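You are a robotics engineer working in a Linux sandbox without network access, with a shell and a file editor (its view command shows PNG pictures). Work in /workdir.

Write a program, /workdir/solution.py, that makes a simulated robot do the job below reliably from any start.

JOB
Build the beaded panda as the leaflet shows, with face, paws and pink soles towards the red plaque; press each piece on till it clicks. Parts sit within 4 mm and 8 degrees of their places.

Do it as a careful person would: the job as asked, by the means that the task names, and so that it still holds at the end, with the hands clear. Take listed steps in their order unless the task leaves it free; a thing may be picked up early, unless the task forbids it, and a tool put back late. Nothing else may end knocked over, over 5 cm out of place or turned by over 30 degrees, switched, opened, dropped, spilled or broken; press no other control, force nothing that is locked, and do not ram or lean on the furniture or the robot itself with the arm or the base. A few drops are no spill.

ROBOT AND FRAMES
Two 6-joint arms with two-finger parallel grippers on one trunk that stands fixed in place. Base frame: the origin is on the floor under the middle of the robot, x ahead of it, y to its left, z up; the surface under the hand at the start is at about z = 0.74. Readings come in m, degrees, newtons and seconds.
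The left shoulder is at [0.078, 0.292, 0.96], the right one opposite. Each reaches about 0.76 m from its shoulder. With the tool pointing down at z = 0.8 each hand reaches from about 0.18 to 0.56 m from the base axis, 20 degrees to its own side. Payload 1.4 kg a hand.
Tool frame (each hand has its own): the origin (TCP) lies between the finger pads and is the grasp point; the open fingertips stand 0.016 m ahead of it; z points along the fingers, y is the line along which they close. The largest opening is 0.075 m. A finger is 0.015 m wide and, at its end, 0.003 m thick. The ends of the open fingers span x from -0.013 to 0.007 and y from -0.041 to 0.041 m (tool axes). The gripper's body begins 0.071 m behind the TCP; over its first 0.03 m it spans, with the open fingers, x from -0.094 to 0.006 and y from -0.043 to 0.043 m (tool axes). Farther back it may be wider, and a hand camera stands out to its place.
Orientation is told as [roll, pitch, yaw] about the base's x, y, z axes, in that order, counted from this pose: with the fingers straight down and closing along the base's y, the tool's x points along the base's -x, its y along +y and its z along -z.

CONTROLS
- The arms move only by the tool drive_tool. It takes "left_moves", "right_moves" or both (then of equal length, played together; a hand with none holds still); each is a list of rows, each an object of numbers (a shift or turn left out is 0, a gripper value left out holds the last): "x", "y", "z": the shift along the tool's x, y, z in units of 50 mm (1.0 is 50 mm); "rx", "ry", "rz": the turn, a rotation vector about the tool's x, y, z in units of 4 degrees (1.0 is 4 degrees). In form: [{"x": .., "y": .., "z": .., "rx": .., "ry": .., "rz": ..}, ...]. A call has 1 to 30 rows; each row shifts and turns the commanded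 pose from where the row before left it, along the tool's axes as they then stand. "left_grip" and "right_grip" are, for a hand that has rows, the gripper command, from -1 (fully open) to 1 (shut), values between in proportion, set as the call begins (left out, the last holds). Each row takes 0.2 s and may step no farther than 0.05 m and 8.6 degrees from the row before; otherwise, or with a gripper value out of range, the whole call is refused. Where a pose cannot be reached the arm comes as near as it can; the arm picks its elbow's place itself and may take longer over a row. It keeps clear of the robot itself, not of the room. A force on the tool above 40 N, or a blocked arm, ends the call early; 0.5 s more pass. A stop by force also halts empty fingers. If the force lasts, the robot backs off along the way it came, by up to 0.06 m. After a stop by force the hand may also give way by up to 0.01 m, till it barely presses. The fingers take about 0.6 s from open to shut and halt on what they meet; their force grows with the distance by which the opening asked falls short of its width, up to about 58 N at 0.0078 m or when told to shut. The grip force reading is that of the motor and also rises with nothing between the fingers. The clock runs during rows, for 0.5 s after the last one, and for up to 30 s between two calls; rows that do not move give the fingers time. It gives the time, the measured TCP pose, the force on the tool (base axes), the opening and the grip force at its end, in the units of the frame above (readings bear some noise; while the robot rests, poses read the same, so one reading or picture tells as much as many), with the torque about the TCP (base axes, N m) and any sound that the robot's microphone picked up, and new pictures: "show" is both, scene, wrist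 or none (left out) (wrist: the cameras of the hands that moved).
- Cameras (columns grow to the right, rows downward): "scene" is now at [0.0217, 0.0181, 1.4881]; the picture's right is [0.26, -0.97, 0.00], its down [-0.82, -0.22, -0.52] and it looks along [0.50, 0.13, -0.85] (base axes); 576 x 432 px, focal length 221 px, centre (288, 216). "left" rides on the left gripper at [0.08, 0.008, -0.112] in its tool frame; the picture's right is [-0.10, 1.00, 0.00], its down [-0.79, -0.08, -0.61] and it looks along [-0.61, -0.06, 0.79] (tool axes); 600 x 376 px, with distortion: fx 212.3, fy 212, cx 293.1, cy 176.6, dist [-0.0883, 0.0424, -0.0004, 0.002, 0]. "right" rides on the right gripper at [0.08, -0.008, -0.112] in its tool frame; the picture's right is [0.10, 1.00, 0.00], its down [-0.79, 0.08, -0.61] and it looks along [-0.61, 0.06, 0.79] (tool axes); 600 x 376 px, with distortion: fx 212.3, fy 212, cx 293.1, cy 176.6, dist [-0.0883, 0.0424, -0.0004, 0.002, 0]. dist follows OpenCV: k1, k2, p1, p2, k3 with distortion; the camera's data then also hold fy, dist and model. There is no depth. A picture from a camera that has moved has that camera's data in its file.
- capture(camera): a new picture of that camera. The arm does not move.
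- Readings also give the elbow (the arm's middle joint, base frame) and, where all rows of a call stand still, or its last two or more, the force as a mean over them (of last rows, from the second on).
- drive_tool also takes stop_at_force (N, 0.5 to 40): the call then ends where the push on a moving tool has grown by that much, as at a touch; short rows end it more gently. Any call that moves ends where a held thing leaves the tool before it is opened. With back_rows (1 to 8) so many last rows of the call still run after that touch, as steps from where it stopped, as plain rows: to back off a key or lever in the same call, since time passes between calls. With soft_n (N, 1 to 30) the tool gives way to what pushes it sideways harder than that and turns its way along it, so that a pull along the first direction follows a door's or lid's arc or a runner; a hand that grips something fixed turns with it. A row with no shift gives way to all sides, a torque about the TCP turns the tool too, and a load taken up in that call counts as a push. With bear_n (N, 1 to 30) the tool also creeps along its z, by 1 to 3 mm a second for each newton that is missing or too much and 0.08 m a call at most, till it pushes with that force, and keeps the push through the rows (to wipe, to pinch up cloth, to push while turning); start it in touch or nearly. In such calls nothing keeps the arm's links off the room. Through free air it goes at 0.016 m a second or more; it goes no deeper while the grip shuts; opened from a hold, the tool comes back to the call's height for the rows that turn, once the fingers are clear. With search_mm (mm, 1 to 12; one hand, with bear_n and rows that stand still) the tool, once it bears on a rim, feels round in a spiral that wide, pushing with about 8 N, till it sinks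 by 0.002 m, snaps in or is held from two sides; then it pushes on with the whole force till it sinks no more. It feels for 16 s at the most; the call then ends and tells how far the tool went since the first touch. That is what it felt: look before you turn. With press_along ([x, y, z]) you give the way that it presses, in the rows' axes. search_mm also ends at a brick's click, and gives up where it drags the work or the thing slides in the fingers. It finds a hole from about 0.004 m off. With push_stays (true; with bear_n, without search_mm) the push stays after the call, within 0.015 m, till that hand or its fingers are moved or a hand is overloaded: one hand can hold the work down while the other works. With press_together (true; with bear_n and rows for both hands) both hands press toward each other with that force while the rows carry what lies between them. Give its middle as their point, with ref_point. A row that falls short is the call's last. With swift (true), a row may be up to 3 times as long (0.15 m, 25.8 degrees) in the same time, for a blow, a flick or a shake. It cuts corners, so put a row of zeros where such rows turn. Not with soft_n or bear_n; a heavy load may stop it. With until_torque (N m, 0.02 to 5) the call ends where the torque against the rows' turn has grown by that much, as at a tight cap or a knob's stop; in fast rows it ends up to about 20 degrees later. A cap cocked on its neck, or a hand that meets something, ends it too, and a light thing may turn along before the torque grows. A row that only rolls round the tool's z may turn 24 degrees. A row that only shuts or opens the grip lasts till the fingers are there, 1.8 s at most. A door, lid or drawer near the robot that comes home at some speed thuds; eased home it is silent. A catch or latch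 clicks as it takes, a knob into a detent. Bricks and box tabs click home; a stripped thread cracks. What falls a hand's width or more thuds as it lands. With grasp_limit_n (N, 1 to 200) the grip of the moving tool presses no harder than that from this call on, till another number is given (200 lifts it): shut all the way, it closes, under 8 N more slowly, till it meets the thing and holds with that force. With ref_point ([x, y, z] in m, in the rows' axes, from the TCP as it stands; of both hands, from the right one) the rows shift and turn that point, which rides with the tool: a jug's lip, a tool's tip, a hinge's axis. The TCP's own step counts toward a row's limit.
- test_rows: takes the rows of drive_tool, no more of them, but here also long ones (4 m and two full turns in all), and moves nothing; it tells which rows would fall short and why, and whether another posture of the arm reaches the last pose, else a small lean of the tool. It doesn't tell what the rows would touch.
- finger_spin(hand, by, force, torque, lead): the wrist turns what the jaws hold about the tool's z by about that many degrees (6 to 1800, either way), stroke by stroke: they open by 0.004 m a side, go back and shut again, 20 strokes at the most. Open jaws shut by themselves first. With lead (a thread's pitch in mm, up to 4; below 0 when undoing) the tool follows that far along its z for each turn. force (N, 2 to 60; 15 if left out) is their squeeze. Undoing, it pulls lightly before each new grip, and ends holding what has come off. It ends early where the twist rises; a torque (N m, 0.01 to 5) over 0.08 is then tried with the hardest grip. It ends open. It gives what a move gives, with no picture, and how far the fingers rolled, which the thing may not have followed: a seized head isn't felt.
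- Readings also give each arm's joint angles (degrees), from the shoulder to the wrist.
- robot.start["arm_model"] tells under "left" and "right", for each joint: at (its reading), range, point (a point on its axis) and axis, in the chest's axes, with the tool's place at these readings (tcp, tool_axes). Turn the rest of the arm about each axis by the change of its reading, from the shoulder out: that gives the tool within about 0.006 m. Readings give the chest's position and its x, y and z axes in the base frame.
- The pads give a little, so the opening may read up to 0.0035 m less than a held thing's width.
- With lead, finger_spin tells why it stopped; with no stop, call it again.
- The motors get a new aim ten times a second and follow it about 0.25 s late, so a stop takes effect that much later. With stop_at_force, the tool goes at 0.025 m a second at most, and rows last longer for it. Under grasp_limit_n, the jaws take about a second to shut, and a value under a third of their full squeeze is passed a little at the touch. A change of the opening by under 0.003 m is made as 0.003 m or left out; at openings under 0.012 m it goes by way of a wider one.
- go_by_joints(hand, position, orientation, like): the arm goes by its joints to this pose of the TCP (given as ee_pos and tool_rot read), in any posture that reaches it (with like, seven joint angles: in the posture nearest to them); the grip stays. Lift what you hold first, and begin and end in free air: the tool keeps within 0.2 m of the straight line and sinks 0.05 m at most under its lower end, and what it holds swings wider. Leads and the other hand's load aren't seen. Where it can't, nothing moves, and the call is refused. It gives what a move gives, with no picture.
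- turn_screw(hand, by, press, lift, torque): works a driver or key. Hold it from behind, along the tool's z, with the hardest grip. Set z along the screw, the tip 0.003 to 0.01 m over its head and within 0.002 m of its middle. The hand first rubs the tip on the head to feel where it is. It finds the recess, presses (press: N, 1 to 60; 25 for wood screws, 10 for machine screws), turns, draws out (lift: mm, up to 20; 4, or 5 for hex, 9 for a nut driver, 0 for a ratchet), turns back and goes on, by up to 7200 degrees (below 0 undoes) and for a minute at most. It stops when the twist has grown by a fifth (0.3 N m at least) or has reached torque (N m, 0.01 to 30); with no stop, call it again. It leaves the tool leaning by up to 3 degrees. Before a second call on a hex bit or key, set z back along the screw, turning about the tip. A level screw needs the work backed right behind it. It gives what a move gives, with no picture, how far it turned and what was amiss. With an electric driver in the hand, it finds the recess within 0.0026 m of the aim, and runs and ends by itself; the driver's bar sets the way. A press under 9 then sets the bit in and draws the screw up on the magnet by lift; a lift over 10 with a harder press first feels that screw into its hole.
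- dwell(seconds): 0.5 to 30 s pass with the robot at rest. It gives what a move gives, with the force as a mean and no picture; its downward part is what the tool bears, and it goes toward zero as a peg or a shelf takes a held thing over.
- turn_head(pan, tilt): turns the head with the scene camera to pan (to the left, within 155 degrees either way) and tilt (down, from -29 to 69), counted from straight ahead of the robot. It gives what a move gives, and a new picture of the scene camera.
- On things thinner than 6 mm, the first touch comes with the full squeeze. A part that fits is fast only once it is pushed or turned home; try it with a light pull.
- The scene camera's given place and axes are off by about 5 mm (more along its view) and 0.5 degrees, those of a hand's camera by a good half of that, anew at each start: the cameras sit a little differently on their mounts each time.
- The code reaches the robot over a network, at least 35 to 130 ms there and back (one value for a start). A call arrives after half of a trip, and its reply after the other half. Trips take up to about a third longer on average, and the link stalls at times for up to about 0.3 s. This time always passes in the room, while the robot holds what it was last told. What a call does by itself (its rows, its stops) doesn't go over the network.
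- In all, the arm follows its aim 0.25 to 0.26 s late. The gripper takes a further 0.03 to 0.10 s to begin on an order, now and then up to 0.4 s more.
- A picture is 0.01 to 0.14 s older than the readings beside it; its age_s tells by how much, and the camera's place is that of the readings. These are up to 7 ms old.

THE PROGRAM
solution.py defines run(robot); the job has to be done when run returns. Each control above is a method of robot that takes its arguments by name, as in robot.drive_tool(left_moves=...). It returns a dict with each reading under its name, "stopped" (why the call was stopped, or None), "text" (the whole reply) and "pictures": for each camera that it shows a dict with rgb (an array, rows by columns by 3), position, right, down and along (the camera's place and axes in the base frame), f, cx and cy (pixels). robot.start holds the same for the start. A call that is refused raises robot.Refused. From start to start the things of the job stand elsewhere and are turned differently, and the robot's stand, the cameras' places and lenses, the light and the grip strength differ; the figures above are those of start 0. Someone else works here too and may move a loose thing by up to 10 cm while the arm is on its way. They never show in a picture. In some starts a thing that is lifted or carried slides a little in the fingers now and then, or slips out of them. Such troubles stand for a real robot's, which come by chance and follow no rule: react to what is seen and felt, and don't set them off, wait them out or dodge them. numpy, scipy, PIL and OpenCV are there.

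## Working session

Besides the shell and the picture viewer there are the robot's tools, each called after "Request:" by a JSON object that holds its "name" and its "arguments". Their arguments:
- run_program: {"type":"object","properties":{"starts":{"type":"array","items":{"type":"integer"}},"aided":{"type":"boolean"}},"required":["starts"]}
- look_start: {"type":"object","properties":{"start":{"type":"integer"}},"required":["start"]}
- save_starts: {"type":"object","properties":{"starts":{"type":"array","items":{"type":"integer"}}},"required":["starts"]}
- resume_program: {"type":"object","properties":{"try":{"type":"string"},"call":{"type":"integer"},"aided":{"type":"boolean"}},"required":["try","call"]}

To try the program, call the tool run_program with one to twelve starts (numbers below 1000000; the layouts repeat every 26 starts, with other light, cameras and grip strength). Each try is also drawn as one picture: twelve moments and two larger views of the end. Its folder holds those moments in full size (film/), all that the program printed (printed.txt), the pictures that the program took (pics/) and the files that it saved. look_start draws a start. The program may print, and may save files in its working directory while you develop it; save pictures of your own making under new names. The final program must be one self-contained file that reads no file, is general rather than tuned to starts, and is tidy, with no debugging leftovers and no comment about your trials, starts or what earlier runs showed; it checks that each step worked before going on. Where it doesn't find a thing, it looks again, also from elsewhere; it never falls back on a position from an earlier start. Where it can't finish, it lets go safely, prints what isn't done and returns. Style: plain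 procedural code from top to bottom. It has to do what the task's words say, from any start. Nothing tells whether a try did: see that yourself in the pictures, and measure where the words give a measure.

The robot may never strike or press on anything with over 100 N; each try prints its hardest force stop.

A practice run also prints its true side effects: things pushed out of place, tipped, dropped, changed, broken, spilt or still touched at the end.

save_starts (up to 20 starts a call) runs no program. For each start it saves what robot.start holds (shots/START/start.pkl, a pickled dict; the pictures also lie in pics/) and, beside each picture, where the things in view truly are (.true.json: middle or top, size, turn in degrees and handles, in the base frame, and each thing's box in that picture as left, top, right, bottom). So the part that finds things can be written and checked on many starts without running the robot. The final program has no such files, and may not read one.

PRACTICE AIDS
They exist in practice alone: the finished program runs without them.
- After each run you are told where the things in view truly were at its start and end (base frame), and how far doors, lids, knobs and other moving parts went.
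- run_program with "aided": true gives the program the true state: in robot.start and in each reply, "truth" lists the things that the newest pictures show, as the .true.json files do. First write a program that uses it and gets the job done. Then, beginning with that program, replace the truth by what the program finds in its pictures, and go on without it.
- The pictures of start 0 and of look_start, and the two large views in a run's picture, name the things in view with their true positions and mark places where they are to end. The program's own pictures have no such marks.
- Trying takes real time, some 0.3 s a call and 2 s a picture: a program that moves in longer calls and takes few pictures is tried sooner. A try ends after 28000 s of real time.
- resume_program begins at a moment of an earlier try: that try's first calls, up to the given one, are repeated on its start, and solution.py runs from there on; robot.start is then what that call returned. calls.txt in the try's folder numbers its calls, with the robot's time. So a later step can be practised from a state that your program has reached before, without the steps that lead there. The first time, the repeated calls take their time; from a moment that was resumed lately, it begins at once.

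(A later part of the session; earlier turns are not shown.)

```bash
cd /workdir; cat src/50_motion.py src/60_scene.py
```

```text
# ---------------------------------------------------------------- moving
# A stance is (x, y, z, heading, tilt): the fingers close along a level line and lean by tilt towards the heading.

WORLD = {}
OPEN = 0.075
CELL = 2 * MM
CORNER = np.array([0.0, -0.7])
GRID = (480, 750)
MARGINS = np.array([1, 2, 4, 7])
SHELF = (0.147, 0.89)
BULGES = np.array([(59, 0, -166, 40), (0, 33, -14, 28), (0, -33, -14, 28), (7, 48, -50, 20), (7, -48, -50, 20), (-65, 0, -114, 78)]) * MM


class Trouble(Exception):
    """A step went wrong and has to be begun again."""


def pose_of(stance):
    stance = np.asarray(stance, float)
    return frame(stance[..., :3], stance[..., 3:4] * Z) @ frame(turn=(np.pi - stance[..., 4:5]) * Y)


def stance_of(T):
    heading = np.arctan2(-T[0, 1], T[1, 1])
    return np.r_[T[:3, 3], heading, np.arctan2(T[0, 2] * np.cos(heading) + T[1, 2] * np.sin(heading), -T[2, 2])]


def raised(T, height):
    return frame(height * Z) @ T


def tool_reading(hand):
    reply = WORLD["reply"]
    turn = Rotation.from_euler("xyz", reply[hand + "_tool_rot"], degrees=True) * Rotation.from_rotvec(np.pi * Y)
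    return frame(reply[hand + "_ee_pos"], turn.as_rotvec())


def joints_now(hand):
    return backward(hand, tool_reading(hand))


def tool_now(hand):
    return true_tool(hand, joints_now(hand))


def opening_now(hand):
    return WORLD["reply"][hand + "_grip_width"]


def jump(hand, joints):
    """Moves through free air to these joint readings, and so makes the commanded pose known."""
    T = forward(hand, joints)[0]
    angles = Rotation.from_matrix(T[:3, :3] @ np.diag([-1, 1, -1])).as_euler("xyz", degrees=True)
    WORLD["reply"] = WORLD["robot"].go_by_joints(hand=hand, position=T[:3, 3].tolist(), orientation=angles.tolist())
    ARMS[hand].update(command=T, lag=np.zeros(6), goal=None)


def rows_along(hand, path, step, turn):
    """Rows of at most this step that lead the command through these joint readings, and where they leave it."""
    if not np.isfinite(path).all():
        raise Trouble("a pose is out of reach")
    command, rows = ARMS[hand]["command"], []
    for joints in path:
        start = command
        way = between(start, forward(hand, joints)[0])
        count = int(max(np.linalg.norm(way[:3]) / step, np.linalg.norm(way[3:]) / turn)) + 1
        for k in range(1, count + 1):
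            T = start @ nudge(way * k / count)
            row = between(command, T) / np.repeat([50 * MM, 4 * DEG], 3)
            rows.append(dict(zip(("x", "y", "z", "rx", "ry", "rz"), row.tolist())))
            command = T
    return rows, command


def in_reach(hand, path):
    """Asks the robot whether it can follow these joint readings."""
    path = [path[k] for k in np.unique(np.linspace(0, len(path) - 1, 14).round().astype(int))]
    rows = rows_along(hand, path, 1.0, np.pi)[0]
    return "fall short" not in WORLD["robot"].test_rows(**{hand + "_moves": rows})["text"]


def drive(hand, path, step=25 * MM, opening=None):
    """Leads the command through these joint readings."""
    arm = ARMS[hand]
    rows, arm["command"] = rows_along(hand, path, step, 8 * DEG)
    rows += [{}] * (4 if opening is not None else 0)
    extra = {} if opening is None else {hand + "_grip": float(np.clip(1 - 2 * opening / OPEN, -1, 1))}
    for first in range(0, len(rows), 30):
        reply = send(hand, rows[first:first + 30], **extra)
        if reply["stopped"] or "out of reach" in reply["text"]:
            arm.update(command=tool_reading(hand), lag=np.zeros(6), goal=None)
            raise Trouble(reply["stopped"] or "a move fell short")


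def send(hand, rows, **extra):
    reply = WORLD["reply"] = WORLD["robot"].drive_tool(**{hand + "_moves": rows}, **extra)
    WORLD["clicked"] |= "snap" in str(reply.get("heard"))
    return reply


def ease(hand, T):
    """A short move to a true tool frame. What the soft joints lagged behind the last one is made up for."""
    arm = ARMS[hand]
    if arm["goal"] is not None:
        arm["lag"] = np.clip(arm["lag"] + 0.8 * (arm["goal"] - joints_now(hand)), -4 * DEG, 4 * DEG)
    arm["goal"] = joints_for(hand, T)
    drive(hand, [arm["goal"] + arm["lag"]], step=6 * MM)


def load_of(hand):
    """The shape of what the hand holds, in the tool's frame."""
    held = ARMS[hand]["held"]
    return moved(mount(hand) @ held["frame"], SHAPES[held["name"]]) if held else []


def bulk_of(hand, opening):
    """Points all over the hand and its load, in the tool's frame."""
    return np.vstack([hand_points(opening), hand_points(opening_now(hand)), cloud(load_of(hand), 5 * MM)])


def snapshot(hand):
    """A picture of the hand's camera, taken once the arm has come to rest."""
    for _ in range(4):
        before = tool_reading(hand)
        picture = send(hand, [{}], show="wrist")["pictures"][hand]
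        if np.linalg.norm(between(before, tool_reading(hand)) * np.repeat([1, 0.15], 3)) < 0.6 * MM:
            break
    hiding = moved(np.linalg.inv(mount(hand)), gripper(opening_now(hand)))
    return dict(picture, table=table_tint(picture["rgb"][:260:3, ::3]), joints=joints_now(hand), camera=tool_now(hand) @ mount(hand),
                opening=opening_now(hand), load=load_of(hand), hidden=covered(picture, hiding), maps={}, slack=1)


def cells(points):
    index = ((points[..., :2] - CORNER) / CELL).astype(int)
    return index[..., 0].clip(0, GRID[0] - 1), index[..., 1].clip(0, GRID[1] - 1)


def relief(points, ground=TABLE):
    """Height maps of these points, widened by each of the margins."""
    heights = np.zeros(GRID, np.float32) + np.float32(ground)
    heights[:int(SHELF[0] / CELL) + 1] = SHELF[1]
    np.maximum.at(heights, cells(points), points[:, 2].astype(np.float32))
    heights = cv2.morphologyEx(heights, cv2.MORPH_CLOSE, disc(1))
    return np.array([cv2.dilate(heights, disc(margin)) for margin in MARGINS])


def clearance(T, points, maps):
    """For each frame, how many of the margins these points keep from everything below and beside them."""
    placed = carry(T.astype(np.float32), points.astype(np.float32))
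    rows, columns = cells(placed)
    return sum(np.all(placed[..., 2] > heights[rows, columns], -1).astype(int) for heights in maps)


def joint_room(hand, T):
    """How far the joints may turn, at these true tool frames, till they reach a limit or the hand meets the trunk."""
    joints = joints_for(hand, T)
    room = np.nan_to_num(np.minimum(joints - LOWEST, HIGHEST - joints).min(-1), nan=-1)
    x, y, z = np.moveaxis(carry(forward(hand, np.nan_to_num(joints))[0], BULGES[:, :3]), -1, 0)
    shelf = np.hypot((x - SHELF[0]).clip(0), (z - SHELF[1]).clip(0))
    post = np.hypot((np.hypot(x - SHOULDER[hand][0], y - SHOULDER[hand][1]) - 0.05).clip(0), (z - 1.02).clip(0))
    return np.minimum(room, (np.minimum(shelf, post) - BULGES[:, 3]).min(-1) / 0.15)


def routes(hand, start, goal, points, maps):
    """Clear ways between two stances, the best first, each a list of tool frames; they run in arcs about the shoulder."""
    centre = SHOULDER[hand][:2]
    ends = np.array([start, goal])
    bearing = np.arctan2(*(ends[:, :2] - centre).T[::-1])
    ends = np.c_[np.hypot(*(ends[:, :2] - centre).T), bearing, ends[:, 2], wrap(ends[:, 3] - bearing), ends[:, 4]]
    plans = [ends]
    for height, pull, bow in combos([0, 20, 45, 70, 100, 140, 180], [0, 40, 90, 160], [0, -90, 90]) * MM:
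        turns = ends.copy()
        turns[:, 2] = np.maximum(ends[:, 2], ends[:, 2].min() + height)
        turns[:, 0] = np.minimum(ends[:, 0], ends[:, 0].max() - pull)
        middle = [turns.mean(0) + [bow, 0, 0, 0, 0]] if bow else []
        plans.append(np.array([ends[0], turns[0], *middle, turns[1], ends[1]]))
    scale = np.array([1, 0.45, 1.5, 0.1, 0.15])
    plans.sort(key=lambda plan: np.linalg.norm(np.diff(plan, axis=0) * scale, axis=1).sum())
    tight = []
    for plan in plans:
        legs = [np.linspace(a, b, int(np.linalg.norm((b - a) * scale) / (12 * MM)) + 2)[1:]
                for a, b in zip(plan, plan[1:]) if np.any(a != b) or len(plan) == 2] or [plan[-1:]]
        legs = [pose_of(np.c_[centre + leg[:, :1] * np.c_[np.cos(leg[:, 1]), np.sin(leg[:, 1])], leg[:, 2], leg[:, 3] + leg[:, 1], leg[:, 4]])
                for leg in legs]
        poses = np.concatenate(legs)
        # The hand may be nearer to things at the two ends than on the way.
        from_end = np.minimum(np.arange(len(poses)), np.arange(len(poses))[::-1])
        if np.any(joint_room(hand, poses) < np.where(from_end < 2, -0.5, 1) * DEG):
            continue
        kept = clearance(raised(poses, -np.minimum(from_end, 3)[:, None] * 4 * MM), points, maps)
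        score = (kept + np.maximum(2 - from_end, 0) * (kept > 0)).min()
        way = np.concatenate([np.concatenate([leg[:-1][::-2][::-1], leg[-1:], leg[-1:]]) for leg in legs])[:-1]
        if score >= len(MARGINS):
            yield way
        elif score >= 2:
            tight.append((-score, len(tight), way))
    yield from (way for _, _, way in sorted(tight))


def travel(hand, T, opening=None):
    """Rises till the hand is clear, and moves by a clear way to a true tool frame."""
    points, maps = bulk_of(hand, opening or opening_now(hand)), WORLD["airways"]
    escape = raised(tool_now(hand), np.arange(16)[:, None] * 10 * MM)
    escape = escape[:1 + np.argmax((clearance(escape, points, maps) >= 2) & (joint_room(hand, escape) > 0))]
    for way in islice(routes(hand, stance_of(escape[-1]), stance_of(T), points, maps), 8):
        path = list(joints_for(hand, np.concatenate([escape[1:], way[:-1], T[None]])))
        if in_reach(hand, path):
            ARMS[hand].update(lag=np.zeros(6), goal=path[-1])
            return drive(hand, path, 35 * MM, opening)
    raise Trouble("no clear way for the " + hand + " hand")


def parked(hand):
    side = np.sign(SHOULDER[hand][1])
    return pose_of([0.23, 0.47 * side, 1.0, 45 * DEG * side, 12 * DEG])


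# ---------------------------------------------------------------- what is on the table
# WORLD["things"] lists the loose parts, each with its name, frame and score; WORLD["base"] is the plinth's frame.

LOOSE = ("stalk", "yoke", "body", "head", "sprig", "foot", "ear", "tail")
RIVALS = {"body": "head", "head": "body", "foot": "ear", "ear": "foot"}
SYMMETRY = {"plinth": 360, "foot": 360, "yoke": 360, "head": 360, "sprig": 120, "stalk": 90}
STALK_IN_HOLDER = frame(6 * MM * Z)
SPOTS_OF_TABLE = np.stack(np.meshgrid(*[CORNER[k] + (np.arange(GRID[k]) + 0.5) * CELL for k in (0, 1)], [TABLE], indexing="ij"), -1)[:, :, 0]
WORK_AREA = (SPOTS_OF_TABLE[..., 0] > 0.16) & (SPOTS_OF_TABLE[..., 0] < 0.76) & (np.abs(SPOTS_OF_TABLE[..., 1]) < 0.64)


def loose_shape(name):
    return HOLDER + moved(STALK_IN_HOLDER, [drum(0, 0, 5.3, 24, 118, "green")]) if name == "stalk" else SHAPES[name]


def turns_of(name, step):
    return np.arange(0, SYMMETRY.get(name, 1), step) * DEG


def wide_view(picture):
    """A picture of the whole table, enlarged, with colour maps that go by the contrast to the table nearby."""
    rgb = cv2.resize(picture["rgb"], None, fx=2, fy=2, interpolation=cv2.INTER_CUBIC)
    clipped = rgb[..., 0] > 245
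    tint = np.dstack(against_table({"table": table_tint(picture["rgb"])}, rgb.astype(np.float32))).astype(np.float32)
    tint[clipped, 0] = 0
    smooth = cv2.GaussianBlur(tint, (0, 0), 1.5)
    coarse = plain = (np.abs(smooth[..., 0]) < 0.07) & (smooth[..., 1] > 0.6) & (smooth[..., 2] > -0.9)
    for _ in range(3):
        weight = cv2.erode(plain.astype(np.float32), disc(3))[..., None] + np.float32(1e-5)
        sums = cv2.GaussianBlur(np.dstack([smooth * weight, weight])[::4, ::4], (0, 0), 8)
        ground = cv2.resize(sums[..., :3] / sums[..., 3:], rgb.shape[1::-1])
        plain = coarse & np.all(np.abs(smooth - ground) < [0.045, 0.15, 0.3], -1)
    red, yellow, light = np.moveaxis(tint - ground, -1, 0)
    green, pink = ramp(red, -0.06, -0.25), ramp(red, 0.1, 0.25) * ramp(yellow, -0.5, -0.8)
    black = ramp(light, -0.3, -0.9) * (1 - green)
    wood = np.maximum(ramp(red, 0.015, 0.07), clipped * ramp(yellow, -0.07, -0.18)) * ramp(yellow, -0.75, -0.55) * (1 - black)
    maps = {"green": green, "pink": pink, "black": black, "soled": np.maximum(black, pink), "wood": wood,
            "white": ramp(yellow, -0.35, -0.75) * ramp(light, -0.75, -0.45) * (1 - pink), "brass": ramp(yellow, -0.1, 0.25),
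            "table": coarse & np.all(np.abs(smooth - ground) < [0.07, 0.25, 0.45], -1) & ~(clipped & (wood > 0.9))}
    return dict(picture, rgb=rgb, f=2 * picture["f"], fy=2 * picture.get("fy", picture["f"]), cx=2 * picture["cx"] + 0.5,
                cy=2 * picture["cy"] + 0.5, slack=0, hidden=cv2.resize(picture["hidden"].astype(np.uint8), rgb.shape[1::-1]) > 0,
                maps={colour: like.astype(np.float32) for colour, like in maps.items()})


def from_above(picture, image, height=0.0, outside=0.0):
    """An image as seen from above, on the grid, as if it lay at this height over the table."""
    ahead = carry(np.linalg.inv(picture["camera"]), SPOTS_OF_TABLE + height * Z)
    uv = np.where(ahead[..., 2:] > 0.5 * np.linalg.norm(ahead, axis=-1, keepdims=True), pixels(picture, ahead), -9).astype(np.float32)
    return cv2.remap(image.astype(np.float32), uv[..., 0], uv[..., 1], cv2.INTER_LINEAR, borderValue=outside)


def blobs(picture, colour, radius, height, table, count):
    """Where round patches of this colour and about this radius lie on the table, the likeliest first."""
    like = from_above(picture, picture["maps"][colour] * ~picture["hidden"], height)
    size = radius / CELL
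    response = cv2.GaussianBlur(like, (0, 0), 0.6 * size) - cv2.GaussianBlur(like, (0, 0), 1.2 * size)
    around = cv2.GaussianBlur(table, (0, 0), 0.8 * size + 8)
    peaks = (response == ndimage.maximum_filter(response, int(size) * 2 + 1)) & (response > 0.07) & (around > 0.25) & WORK_AREA
    return SPOTS_OF_TABLE[peaks][np.argsort(-(response * np.minimum(around, 0.5))[peaks])[:count]]


def mask_of(picture, shape, margin):
    seen = moved(np.linalg.inv(picture["camera"]), shape)
    return cv2.dilate(stencil(picture["hidden"].shape, [pixels(picture, piece) for piece, _ in seen]), disc(margin)) > 0


def refined(picture, shape, name, spot, reach):
    spots = SPOTS.get(name, PLAIN)
    pose = match([picture], shape, spots, standing(*spot[:2]), reach, turns_of(name, 15))[1]
    return match([picture], shape, spots, pose, 6 * MM, np.arange(-9, 10, 3) * DEG if name in SYMMETRY else [0])


def find_base(picture, table):
    """The score and frame of the plinth, with what is built on it so far."""
    found = [refined(picture, WORLD["built"], "plinth", spot, 30 * MM) for spot in blobs(picture, "wood", 65 * MM, 20 * MM, table, 3)]
    return max(found, key=lambda pair: pair[0] - 2 * max(pair[1][0, 3] - 0.64, 0), default=(0, None))


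def find_parts(picture, table):
    """The loose parts in a picture; where two would take the same place, the better match wins."""
    found = []
    for colour, radius, height, names in (("wood", 27, 25, ["stalk"]), ("black", 25, 10, ["yoke"]), ("white", 27, 25, ["body", "head"]),
                                          ("green", 14, 8, ["sprig"]), ("soled", 11, 9, ["foot", "ear"]), ("white", 10, 9, ["tail"])):
        for spot in blobs(picture, colour, radius * MM, height * MM, table, 2 * len(names) + (5 if radius < 12 else 1)):
            fits = {name: refined(picture, loose_shape(name), name, spot, 14 * MM) for name in names}
            name = max(fits, key=lambda name: fits[name][0])
            mask = mask_of(picture, moved(fits[name][1], loose_shape(name)), 0)
            ring = (cv2.dilate(mask.astype(np.uint8), disc(9)) > cv2.dilate(mask.astype(np.uint8), disc(4))) & ~picture["hidden"]
            alone = ramp(picture["maps"]["table"][ring].sum() / (ring.sum() + 1), 0.2, 0.8)
            scores = {name: score * alone for name, (score, _) in fits.items()}
            found.append((scores[name] * mask.sum() ** 0.15, mask, {"name": name, "pose": fits[name][1], "scores": scores}))
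    things, taken = [], picture["hidden"].copy()
    for _, mask, thing in sorted(found, key=lambda entry: -entry[0]):
        if thing["scores"][thing["name"]] > 0.25 and taken[mask].mean() < 0.5:
            things.append(thing)
            taken |= mask
    return things


def apart(A, B):
    return np.linalg.norm(A[:2, 3] - B[:2, 3])


def shape_of(thing):
    return moved(thing["pose"], HOLDER if thing["name"] == "holder" else loose_shape(thing["name"]))


def clutter(picture, table):
    """A cautious height for whatever else stands on the table: the broader it looks, the taller it may be."""
    shapes = [shape_of(dict(thing, pose=thing["seen"])) for thing in WORLD["things"] if thing["known"] or max(thing["scores"].values()) > 0.45]
    explained = from_above(picture, mask_of(picture, sum(shapes, moved(WORLD["base_seen"], WORLD["built"])), 7)) > 0.3
    other = (table < 0.5) & ~explained & (np.cumsum(table > 0.5, 0) > 10) & (np.abs(SPOTS_OF_TABLE[..., 1]) < 0.62)
    other = cv2.morphologyEx(cv2.morphologyEx(other.astype(np.uint8), cv2.MORPH_OPEN, disc(2)), cv2.MORPH_CLOSE, disc(3))
    return TABLE + np.minimum(22 * MM + 2 * CELL * ndimage.distance_transform_edt(other), 0.28) * other


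def chart(without=None, base=True):
    """Height maps of everything on the table, but for one loose thing or the plinth."""
    shapes = [shape_of(thing) for thing in WORLD["things"] if thing is not without] + [moved(WORLD["base"], WORLD["built"])] * base
    return relief(cloud(sum(shapes, []), 2.5 * MM), WORLD["clutter"])


def update_maps():
    """Hands travel above the height of the loose parts, since these may be moved at any time."""
    WORLD["maps"] = chart()
    WORLD["airways"] = np.maximum(WORLD["maps"], TABLE + 48 * MM)


def survey():
    """Finds the plinth and the loose parts in a picture of the table; a closer look at a thing holds while it stays put."""
    picture = WORLD["robot"].capture(camera="scene")["pictures"]["scene"]
    picture = wide_view(dict(picture, camera=camera_of(picture), hidden=np.zeros(picture["rgb"].shape[:2], bool)))
    table = from_above(picture, picture["maps"]["table"])
    score, seen = find_base(picture, table)
    if score < 0.3:
        raise Trouble("the plinth is not in sight")
    before = WORLD.get("base_seen")
    if before is None or apart(before, seen) > 7 * MM or abs(np.sin(yaw_of(before) - yaw_of(seen))) > np.sin(7 * DEG):
        WORLD.update(base=seen, base_seen=seen, base_known=False)
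    picture["hidden"] = mask_of(picture, moved(seen, WORLD["built"]), 2)
    things = find_parts(picture, table)
    for thing in things:
        thing.update(seen=thing["pose"], misses=0, known=False)
        thing.update(next((old for old in WORLD["things"] if apart(old["seen"], thing["seen"]) < 7 * MM and (old["known"] or old["misses"])), {}))
    things += [old for old in WORLD["things"] if picture["hidden"][mask_of(picture, shape_of(old), 0)].mean() > 0.25
               and all(apart(old["seen"], thing["seen"]) > 25 * MM for thing in things)]
    WORLD.update(things=things, tabletop=cv2.morphologyEx((table > 0.5).astype(np.uint8), cv2.MORPH_CLOSE, disc(25)) > 0)
    WORLD["clutter"] = clutter(picture, table)
    update_maps()


def likeliest(name):
    """The thing on the table that is most likely this part."""
    def merit(thing):
        if thing["known"]:
            return 2.0 * (thing["name"] == name) - 0.6 * thing["misses"]
        score = thing["scores"].get(name, 0)
        return score + 0.5 * (score - thing["scores"].get(RIVALS.get(name), score)) - 0.3 * thing["misses"]

    best = max(WORLD["things"], key=merit, default=None)
    return best if best and merit(best) > 0.1 else None
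```

```bash
cd /workdir; cat src/70_locate.py src/75_plan.py
```

```text
# ---------------------------------------------------------------- looking closely

def viewpoints(hand, centre, distance, count=2500):
    """Tool frames, clear of everything, from which the camera has a point in view from about this far."""
    bearing = np.arctan2(*(centre - SHOULDER[hand])[1::-1])
    sight = unit(np.c_[RANDOM.uniform(-0.45, 0.45, count), RANDOM.uniform(-0.55, -0.05, count), np.ones(count)])
    ahead = carry(mount(hand), sight * distance * RANDOM.uniform(1, 1.9, (count, 1)))
    poses = pose_of(np.c_[np.zeros((count, 3)), bearing + RANDOM.uniform(-2.1, 2.1, count), RANDOM.uniform(0, 45 * DEG, count)])
    poses[:, :3, 3] = centre - np.einsum("nab,nb->na", poses[:, :3, :3], ahead)
    poses = poses[joint_room(hand, poses) > 6 * DEG][:600]
    doubt = min(0.6 * np.sqrt(ARMS[hand]["spread"][3, 3]), 30 * MM)
    return poses[clearance(raised(poses, -14 * MM - doubt), bulk_of(hand, OPEN), WORLD["airways"][-1:]) > 0][:120]


def next_viewpoint(track, distance):
    """The tool frame from which the camera would learn most about the tracked thing."""
    hand, heights = track["hand"], WORLD["maps"][0]
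    marks = cloud(track["shape"], 4 * MM)
    marks = marks[RANDOM.choice(len(marks), 14)]
    placed, centre = carry(track["pose"], marks), carry(track["pose"], marks.mean(0))
    hiding = moved(np.linalg.inv(mount(hand)), gripper(opening_now(hand)) + load_of(hand))
    poses, gains = viewpoints(hand, centre, distance), []
    for T in poses:
        joints, eye = joints_for(hand, T), (T @ mount(hand))[:3, 3]
        M, change, scatter = expect(track, joints)
        seen, lines = carry(M, marks), placed[:, None] + unit(eye - placed)[:, None] * np.arange(20, 120, 6)[:, None] * MM
        free = np.all(lines[..., 2] > heights[cells(lines)] - 3 * MM, 1) | (placed[:, 2] < heights[cells(placed)] - 1 * MM)
        free &= (gap_to(hiding, seen) > 0.03) & (np.abs(seen[:, 0]) < 1.1 * seen[:, 2]) & (seen[:, 1] > -0.75 * seen[:, 2])
        flat = [carry(M @ nudge(step), marks[free]) for step in np.vstack([np.zeros(6), np.eye(6) * 1e-6])]
        flat = np.array([(p[:, :2] / p[:, 2:]).ravel() for p in flat])
        known = (flat[1:] - flat[0]) @ (flat[1:] - flat[0]).T * (120 / 1e-6) ** 2
        gain = np.linalg.slogdet(np.eye(6) + known @ (change @ track["spread"] @ change.T + scatter))[1]
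        gain -= np.linalg.slogdet(np.eye(6) + known @ scatter)[1]
        gain += 3 * np.mean([facing(M, *spot)[1].mean().clip(0, 0.7) for spot in track["spots"][1]] or [0])
        gain -= sum(np.exp(-np.sum((view["joints"] - joints) ** 2) / 0.5) for view in track["views"])
        gains.append(gain + 8 * free.mean() - 0.4 * np.abs(joints - joints_now(hand)).max() - 2 * np.hypot(*unit(eye - centre)[:2]) ** 2)
    if not gains:
        raise Trouble("no place to look from")
    return poses[np.argmax(gains)]


def look(track, distance):
    travel(track["hand"], next_viewpoint(track, distance))
    return snapshot(track["hand"])


def follow(hand, shape, spots, pictures, pose, spread, reach):
    """A track of a thing that lies within this reach of a frame in each of these pictures."""
    track = new_track(hand, shape, pose, spread, spots)
    found = [match([picture], shape, spots, pose, reach, [0])[1] for picture in pictures]
    for guesses in (found, [None] * len(found)):
        track["views"] = [view for view in map(observe, [track] * len(found), pictures, guesses) if view["match"] > 0.45]
        solve(track)
    return track


def vote(pictures, shape, spots, pose, reach, turns):
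    """How well the pictures show a shape near a frame, at each of these turns from it."""
    steps = np.linspace(-reach, reach, 41)
    return np.array([np.mean([match_view(picture, shape, spots, pose @ frame(turn=turn * Z), combos(steps, steps, [0])).max()
                              for picture in pictures]) for turn in turns])


def doubt_of(track):
    """How unsure the tracked thing's frame is as the hand sees it: shifts and turns."""
    if not track["views"]:
        return np.full(6, np.inf)
    change = expect(track, track["views"][-1]["joints"])[1]
    return np.sqrt(np.diag(change @ track["spread"] @ change.T))


def locate_part(hand, thing):
    """Looks at a loose thing from several sides, to tell what it is, where it stands and how it is turned."""
    name, pose, pictures = thing["name"], thing["pose"], []
    track = new_track(hand, loose_shape(name), pose, spread_of(6, 1.5, 0.3, 15), SPOTS.get(name, PLAIN))
    for count in range(1, 7):
        pictures.append(look(track, 0.2 if name == "stalk" else 0.14))
        votes = {kind: vote(pictures, loose_shape(kind), SPOTS.get(kind, PLAIN), pose, 22 * MM, turns_of(kind, 10))
                 for kind in (name, RIVALS.get(name, name))}
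        name = max(votes, key=lambda kind: votes[kind].max())
        shape, spots, score, turns = loose_shape(name), SPOTS.get(name, PLAIN), votes[name].max(), turns_of(name, 10)
        if score < 0.45 and count > 1:
            break
        turn = turns[np.argmax(votes[name])]
        others = [votes[kind].max() for kind in votes if kind != name]
        others += list(votes[name][np.cos((turns - turn) * 360 / SYMMETRY.get(name, 1)) < 0.5]) if name != "stalk" else []
        found = match(pictures[-1:], shape, spots, pose, 22 * MM, [turn])[1]
        track = follow(hand, shape, spots, pictures, found, spread_of(6, 1.5, 0.3, 8 if name in SYMMETRY else 0.5), 12 * MM)
        doubt = doubt_of(track)
        sure = score > max(others, default=0) + 0.04 and doubt[2] < 1.1 * MM and (name not in SYMMETRY or doubt[5] < 1.8 * DEG)
        if len(track["views"]) >= (2 if sure else 5):
            break
    if score < 0.45 or len(track["views"]) < 2:
        thing.update(misses=thing["misses"] + 1, known=False)
        raise Trouble("the " + thing["name"] + " is not where it seemed to be")
    thing.update(name=name, pose=upright(track["pose"]), known=True)
    update_maps()
    return track


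def locate_base(hand, views, reach, spread):
    """Looks at the plinth, with what is built on it, from several sides."""
    shape, pose, pictures = WORLD["built"], WORLD["base"], []
    track = new_track(hand, shape, pose, spread)
    while len(track["views"]) < views:
        if len(pictures) > 2 * len(track["views"]) + 2:
            WORLD.pop("base_seen")
            raise Trouble("the plinth is not where it seemed to be")
        pictures.append(look(track, 0.18))
        if len(pictures) <= 3:
            turns = combos([0] if WORLD["base_known"] else [0, 90, 180, 270], [-8, -4, 0, 4, 8]).sum(1) * DEG
            turn = turns[np.argmax(vote(pictures, shape, PLAIN, pose, reach, turns))]
            track = follow(hand, shape, PLAIN, pictures, pose @ frame(turn=turn * Z), spread, reach)
        else:
            track["views"] += [view for view in [observe(track, pictures[-1])] if view["match"] > 0.45]
            solve(track)
    WORLD.update(base=upright(track["pose"]), base_known=True)
    update_maps()
    return track, pictures


def calibrate(hand):
    """Learns an arm's errors from many views of the plinth, whose place then holds for both arms."""
    learn_mount(hand, [snapshot(hand)])
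    track, pictures = locate_base(hand, 7, 45 * MM, spread_of(2, 0.2, 0.05, 2.5))
    learn_mount(hand, pictures)
    track = dict(new_track(hand, track["shape"], track["first"][1], spread_of(2, 0.2, 0.05, 2.5)), views=track["views"])
    solve(track)
    learn(track)
    ARMS[hand]["calibrated"] = True


# ---------------------------------------------------------------- planning
# The steps of the leaflet, each with its places in the plinth's frame, in mm.

STEPS = [("body", [(-12, 2, 22)]), ("foot", [(-34, -38, 22), (10, -38, 22)]), ("tail", [(-12, 44, 22)]), ("yoke", [(-12, 2, 72)]),
         ("head", [(-12, 2, 91)]), ("ear", [(-29, 2, 133), (5, 2, 133)]), ("stalk", [(50, -13, 22)]), ("sprig", [(50, -13, 138)])]
# Where a part is gripped: at this height, with the fingertips no lower than that, and how wide it is there.
GRIPS = {"body": (24.5, 8, 55), "foot": (9.4, 2.5, 23), "tail": (9, 2.5, 19.5), "yoke": (8, 2.5, 55), "head": (20.7, 6, 54),
         "ear": (7.1, 2.0, 21.5), "stalk": (103, 85, 11), "sprig": (13, 8.5, 16)}
# What it costs to close the fingers at an angle to a part's x axis, in steps of 15 degrees up to 90.
SKEW = {"foot": [0, 3, 9, np.inf, np.inf, 9, 4], "yoke": [0, 5, 12] + [np.inf] * 4, "head": [0, 1, 2, 3, 3, 3, 2]}
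HEADINGS = np.arange(24) * 15 * DEG
TILTS = np.arange(-30, 51, 10) * DEG
HOVER = 62 * MM


def tip_depth(tilt):
    """How far the fingertips reach below the tool's origin."""
    return (16 * np.cos(tilt) + np.maximum(7 * np.sin(tilt), -6 * np.sin(tilt))) * MM


def grasps(name):
    """The tool's frames in the part's frame, by heading and tilt."""
    height, floor, _ = np.array(GRIPS[name]) * MM
    poses = pose_of(np.c_[np.zeros((len(HEADINGS) * len(TILTS), 3)), combos(HEADINGS, TILTS)]).reshape(len(HEADINGS), len(TILTS), 4, 4)
    drop = np.maximum(floor + tip_depth(TILTS) - height, 3 * MM)
    along = (drop + 3 * MM * np.sin(TILTS)) / (np.cos(TILTS) + 0.2 * np.sin(TILTS))
    pads = np.c_[0.2 * along - 3 * MM, 0 * along, along]
    poses[..., :3, 3] = height * Z - np.einsum("htab,tb->hta", poses[..., :3, :3], pads)
    return poses


def part_frame(thing):
    return thing["pose"] @ STALK_IN_HOLDER if thing["name"] == "stalk" else thing["pose"]


def stretch(hand, poses):
    """What it costs the arm to come down to these tool frames; infinite where it cannot."""
    hover = np.maximum(TABLE + HOVER + 15 * MM - poses[..., 2:3, 3], 35 * MM)
    room = np.minimum(joint_room(hand, poses), joint_room(hand, raised(poses, hover)) + 2 * DEG)
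    return np.where(room > 4 * DEG, 4 * ramp(room, 18 * DEG, 4 * DEG) ** 2, np.inf)


def crowding(poses, opening, maps, need):
    kept = clearance(poses, hand_points(opening), maps)
    return np.where(kept >= need, np.array([9, 4, 1.5, 0.6, 0])[kept], np.inf)


def effort(hand, poses, opening, maps, need):
    cost = stretch(hand, poses)
    cost[np.isfinite(cost)] += crowding(poses[np.isfinite(cost)], opening, maps, need)
    return cost


def pick_effort(hand, name, pose, maps):
    return effort(hand, pose @ grasps(name), min(GRIPS[name][2] * MM + 14 * MM, OPEN), maps, 2)


def place_effort(hand, name, pose, maps):
    return effort(hand, pose @ grasps(name), GRIPS[name][2] * MM + 6 * MM, maps, 1)


def grasp_cost(name):
    """Favours a slight tilt, a grip that does not twist the part, and a camera that faces the part's front."""
    skew = np.round(np.abs(wrap(2 * HEADINGS - np.pi)) / (30 * DEG)).astype(int)
    cost = np.array(SKEW.get(name, [0] * 7))[skew] + 0.7 * (name in ("foot", "head")) * (1 - np.sin(HEADINGS)) / 2
    return cost[:, None] + np.array([5, 3, 1.5, 0.3, 0, 0, 0.7, 2, 5])


def like_turns(name):
    """The turns, in steps of the headings, that leave a part looking the same."""
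    return range(0, len(HEADINGS), 1 if name == "stalk" else max(SYMMETRY.get(name, 0) // 15, 1))


def best_transfer(name, picks, places):
    """The cost, hand, grasp and the part's turn of the cheapest way from a pick to a place, given their efforts by hand."""
    costs = np.array([[picks[hand] + grasp_cost(name) + np.roll(places[hand], -turn, 0) + 0.3 * abs(wrap(HEADINGS[turn]))
                       for turn in like_turns(name)] for hand in HANDS])
    hand, turn, heading, tilt = np.unravel_index(np.argmin(costs), costs.shape)
    return costs.min(), HANDS[hand], grasps(name)[heading, tilt], frame(turn=HEADINGS[like_turns(name)[turn]] * Z)


def free_spots(maps, radius, count):
    """Spots in the middle of the table, spread out, that have this much room round them."""
    room = ndimage.distance_transform_edt((maps[0] < TABLE + 1 * MM) & WORLD["tabletop"]) * CELL
    merit = np.minimum(room, radius + 35 * MM) - 0.15 * np.linalg.norm((SPOTS_OF_TABLE[..., :2] - [0.4, 0]) * [1.5, 1], axis=-1)
    merit[(room < radius) | ~WORK_AREA] = -np.inf
    spots = []
    while len(spots) < count and np.isfinite(merit.max()):
        spots.append(SPOTS_OF_TABLE.reshape(-1, 3)[np.argmax(merit)])
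        merit[np.linalg.norm(SPOTS_OF_TABLE - spots[-1], axis=-1) < 70 * MM] = -np.inf
    return spots


def plan_move(thing, places):
    """How to bring a loose part to one of these places: straight, or by way of a free spot where it can be gripped anew."""
    name, maps = thing["name"], chart(thing)
    picks = {hand: pick_effort(hand, name, part_frame(thing), maps) for hand in HANDS}
    goals = [{hand: place_effort(hand, name, WORLD["base"] @ frame(np.array(place) * MM), maps) for hand in HANDS} for place in places]
    plans = []
    for place, goal in zip(places, goals):
        cost, hand, grasp, turn = best_transfer(name, picks, goal)
        plans.append({"cost": cost, "hand": hand, "grasp": grasp, "place": place, "target": frame(np.array(place) * MM) @ turn})
    if min(plan["cost"] for plan in plans) > 4 and name != "stalk":
        for spot in free_spots(maps, 55 * MM, 10):
            there = {hand: pick_effort(hand, name, standing(*spot[:2]), maps) for hand in HANDS}
            for turn in range(len(HEADINGS) // len(like_turns(name))):
                turned = {hand: np.roll(there[hand], -turn, 0) for hand in HANDS}
                cost, hand, grasp, again = best_transfer(name, picks, turned)
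                cost += 4 + min(best_transfer(name, turned, goal)[0] for goal in goals)
                plans.append({"cost": cost, "hand": hand, "grasp": grasp, "place": None, "target": standing(*spot[:2], HEADINGS[turn]) @ again})
    return min(plans, key=lambda plan: plan["cost"])


def building_effort(bases, steps):
    """What it costs to press the parts of these steps on, with the plinth at each of these frames."""
    built, total = WORLD["built"], 0
    for name, places in steps:
        for place in np.array(places) * MM:
            poses = frame(place) @ grasps(name)
            maps = relief(cloud(moved(standing(0.5, 0), built), 2.5 * MM))
            cost = crowding(standing(0.5, 0) @ poses, GRIPS[name][2] * MM + 6 * MM, maps, 1) + grasp_cost(name)
            usable = cost < cost.min() + 6
            usable[1::2] &= usable.sum() < 60
            total += np.min([stretch(hand, bases[:, None] @ poses[usable]) + cost[usable] for hand in HANDS], (0, 2)).clip(max=40)
            built = built + moved(frame(place), SHAPES[name])
    return total


def plan_shift(steps):
    """A way to slide the plinth, by the body, to where the parts of these steps go on with less effort; none if it may stay."""
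    body, base = frame(np.array(STEPS[0][1][0]) * MM), WORLD["base"]
    room = ndimage.distance_transform_edt((chart(base=False)[0] < TABLE + 1 * MM) & WORLD["tabletop"]) * CELL
    moves = combos(np.arange(-120, 121, 20) * MM, np.arange(-120, 121, 20) * MM, np.array([-90, -65, -45, -26, -13, 0, 13, 26, 45, 65, 90]) * DEG)
    lengths = np.hypot(*moves.T[:2])
    moves, lengths = moves[np.argsort(lengths + 0.05 * np.abs(moves[:, 2]))], lengths[np.argsort(lengths + 0.05 * np.abs(moves[:, 2]))]
    shares = moves[:, None] * np.linspace(0, 1, 11)[:, None]
    ways = frame(shares * [1, 1, 0]) @ base @ body @ frame(turn=shares * Z) @ np.linalg.inv(body)
    free = room[cells(carry(ways, cloud(PLINTH[:1], 12 * MM)))].min(-1)
    clear = np.all(free >= np.minimum(free[0, 0], 12 * MM), 1) & (ways[:, -1, 0, 3] > 0.3)
    costs = (4 + 15 * lengths + 1.5 * np.abs(moves[:, 2]) + 2 * ((lengths > 42 * MM) | (np.abs(moves[:, 2]) > 27 * DEG)))[clear]
    costs[0] = 0
    ways = ways[clear]
    costs += building_effort(ways[:, -1], steps)
    poses = body @ grasps("body")
    for index in np.argsort(costs)[:min(np.sum(costs < costs[0]), 30)]:
        efforts = np.array([pick_effort(hand, "body", base @ body, WORLD["maps"]) + grasp_cost("body")
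                            + stretch(hand, ways[index, 5::5, None, None] @ poses).sum(0) for hand in HANDS])
        hand, heading, tilt = np.unravel_index(np.argmin(efforts), efforts.shape)
        if efforts.min() < 8:
            return {"hand": HANDS[hand], "grasp": poses[heading, tilt], "way": np.linalg.inv(base) @ ways[index]}
    return None
```

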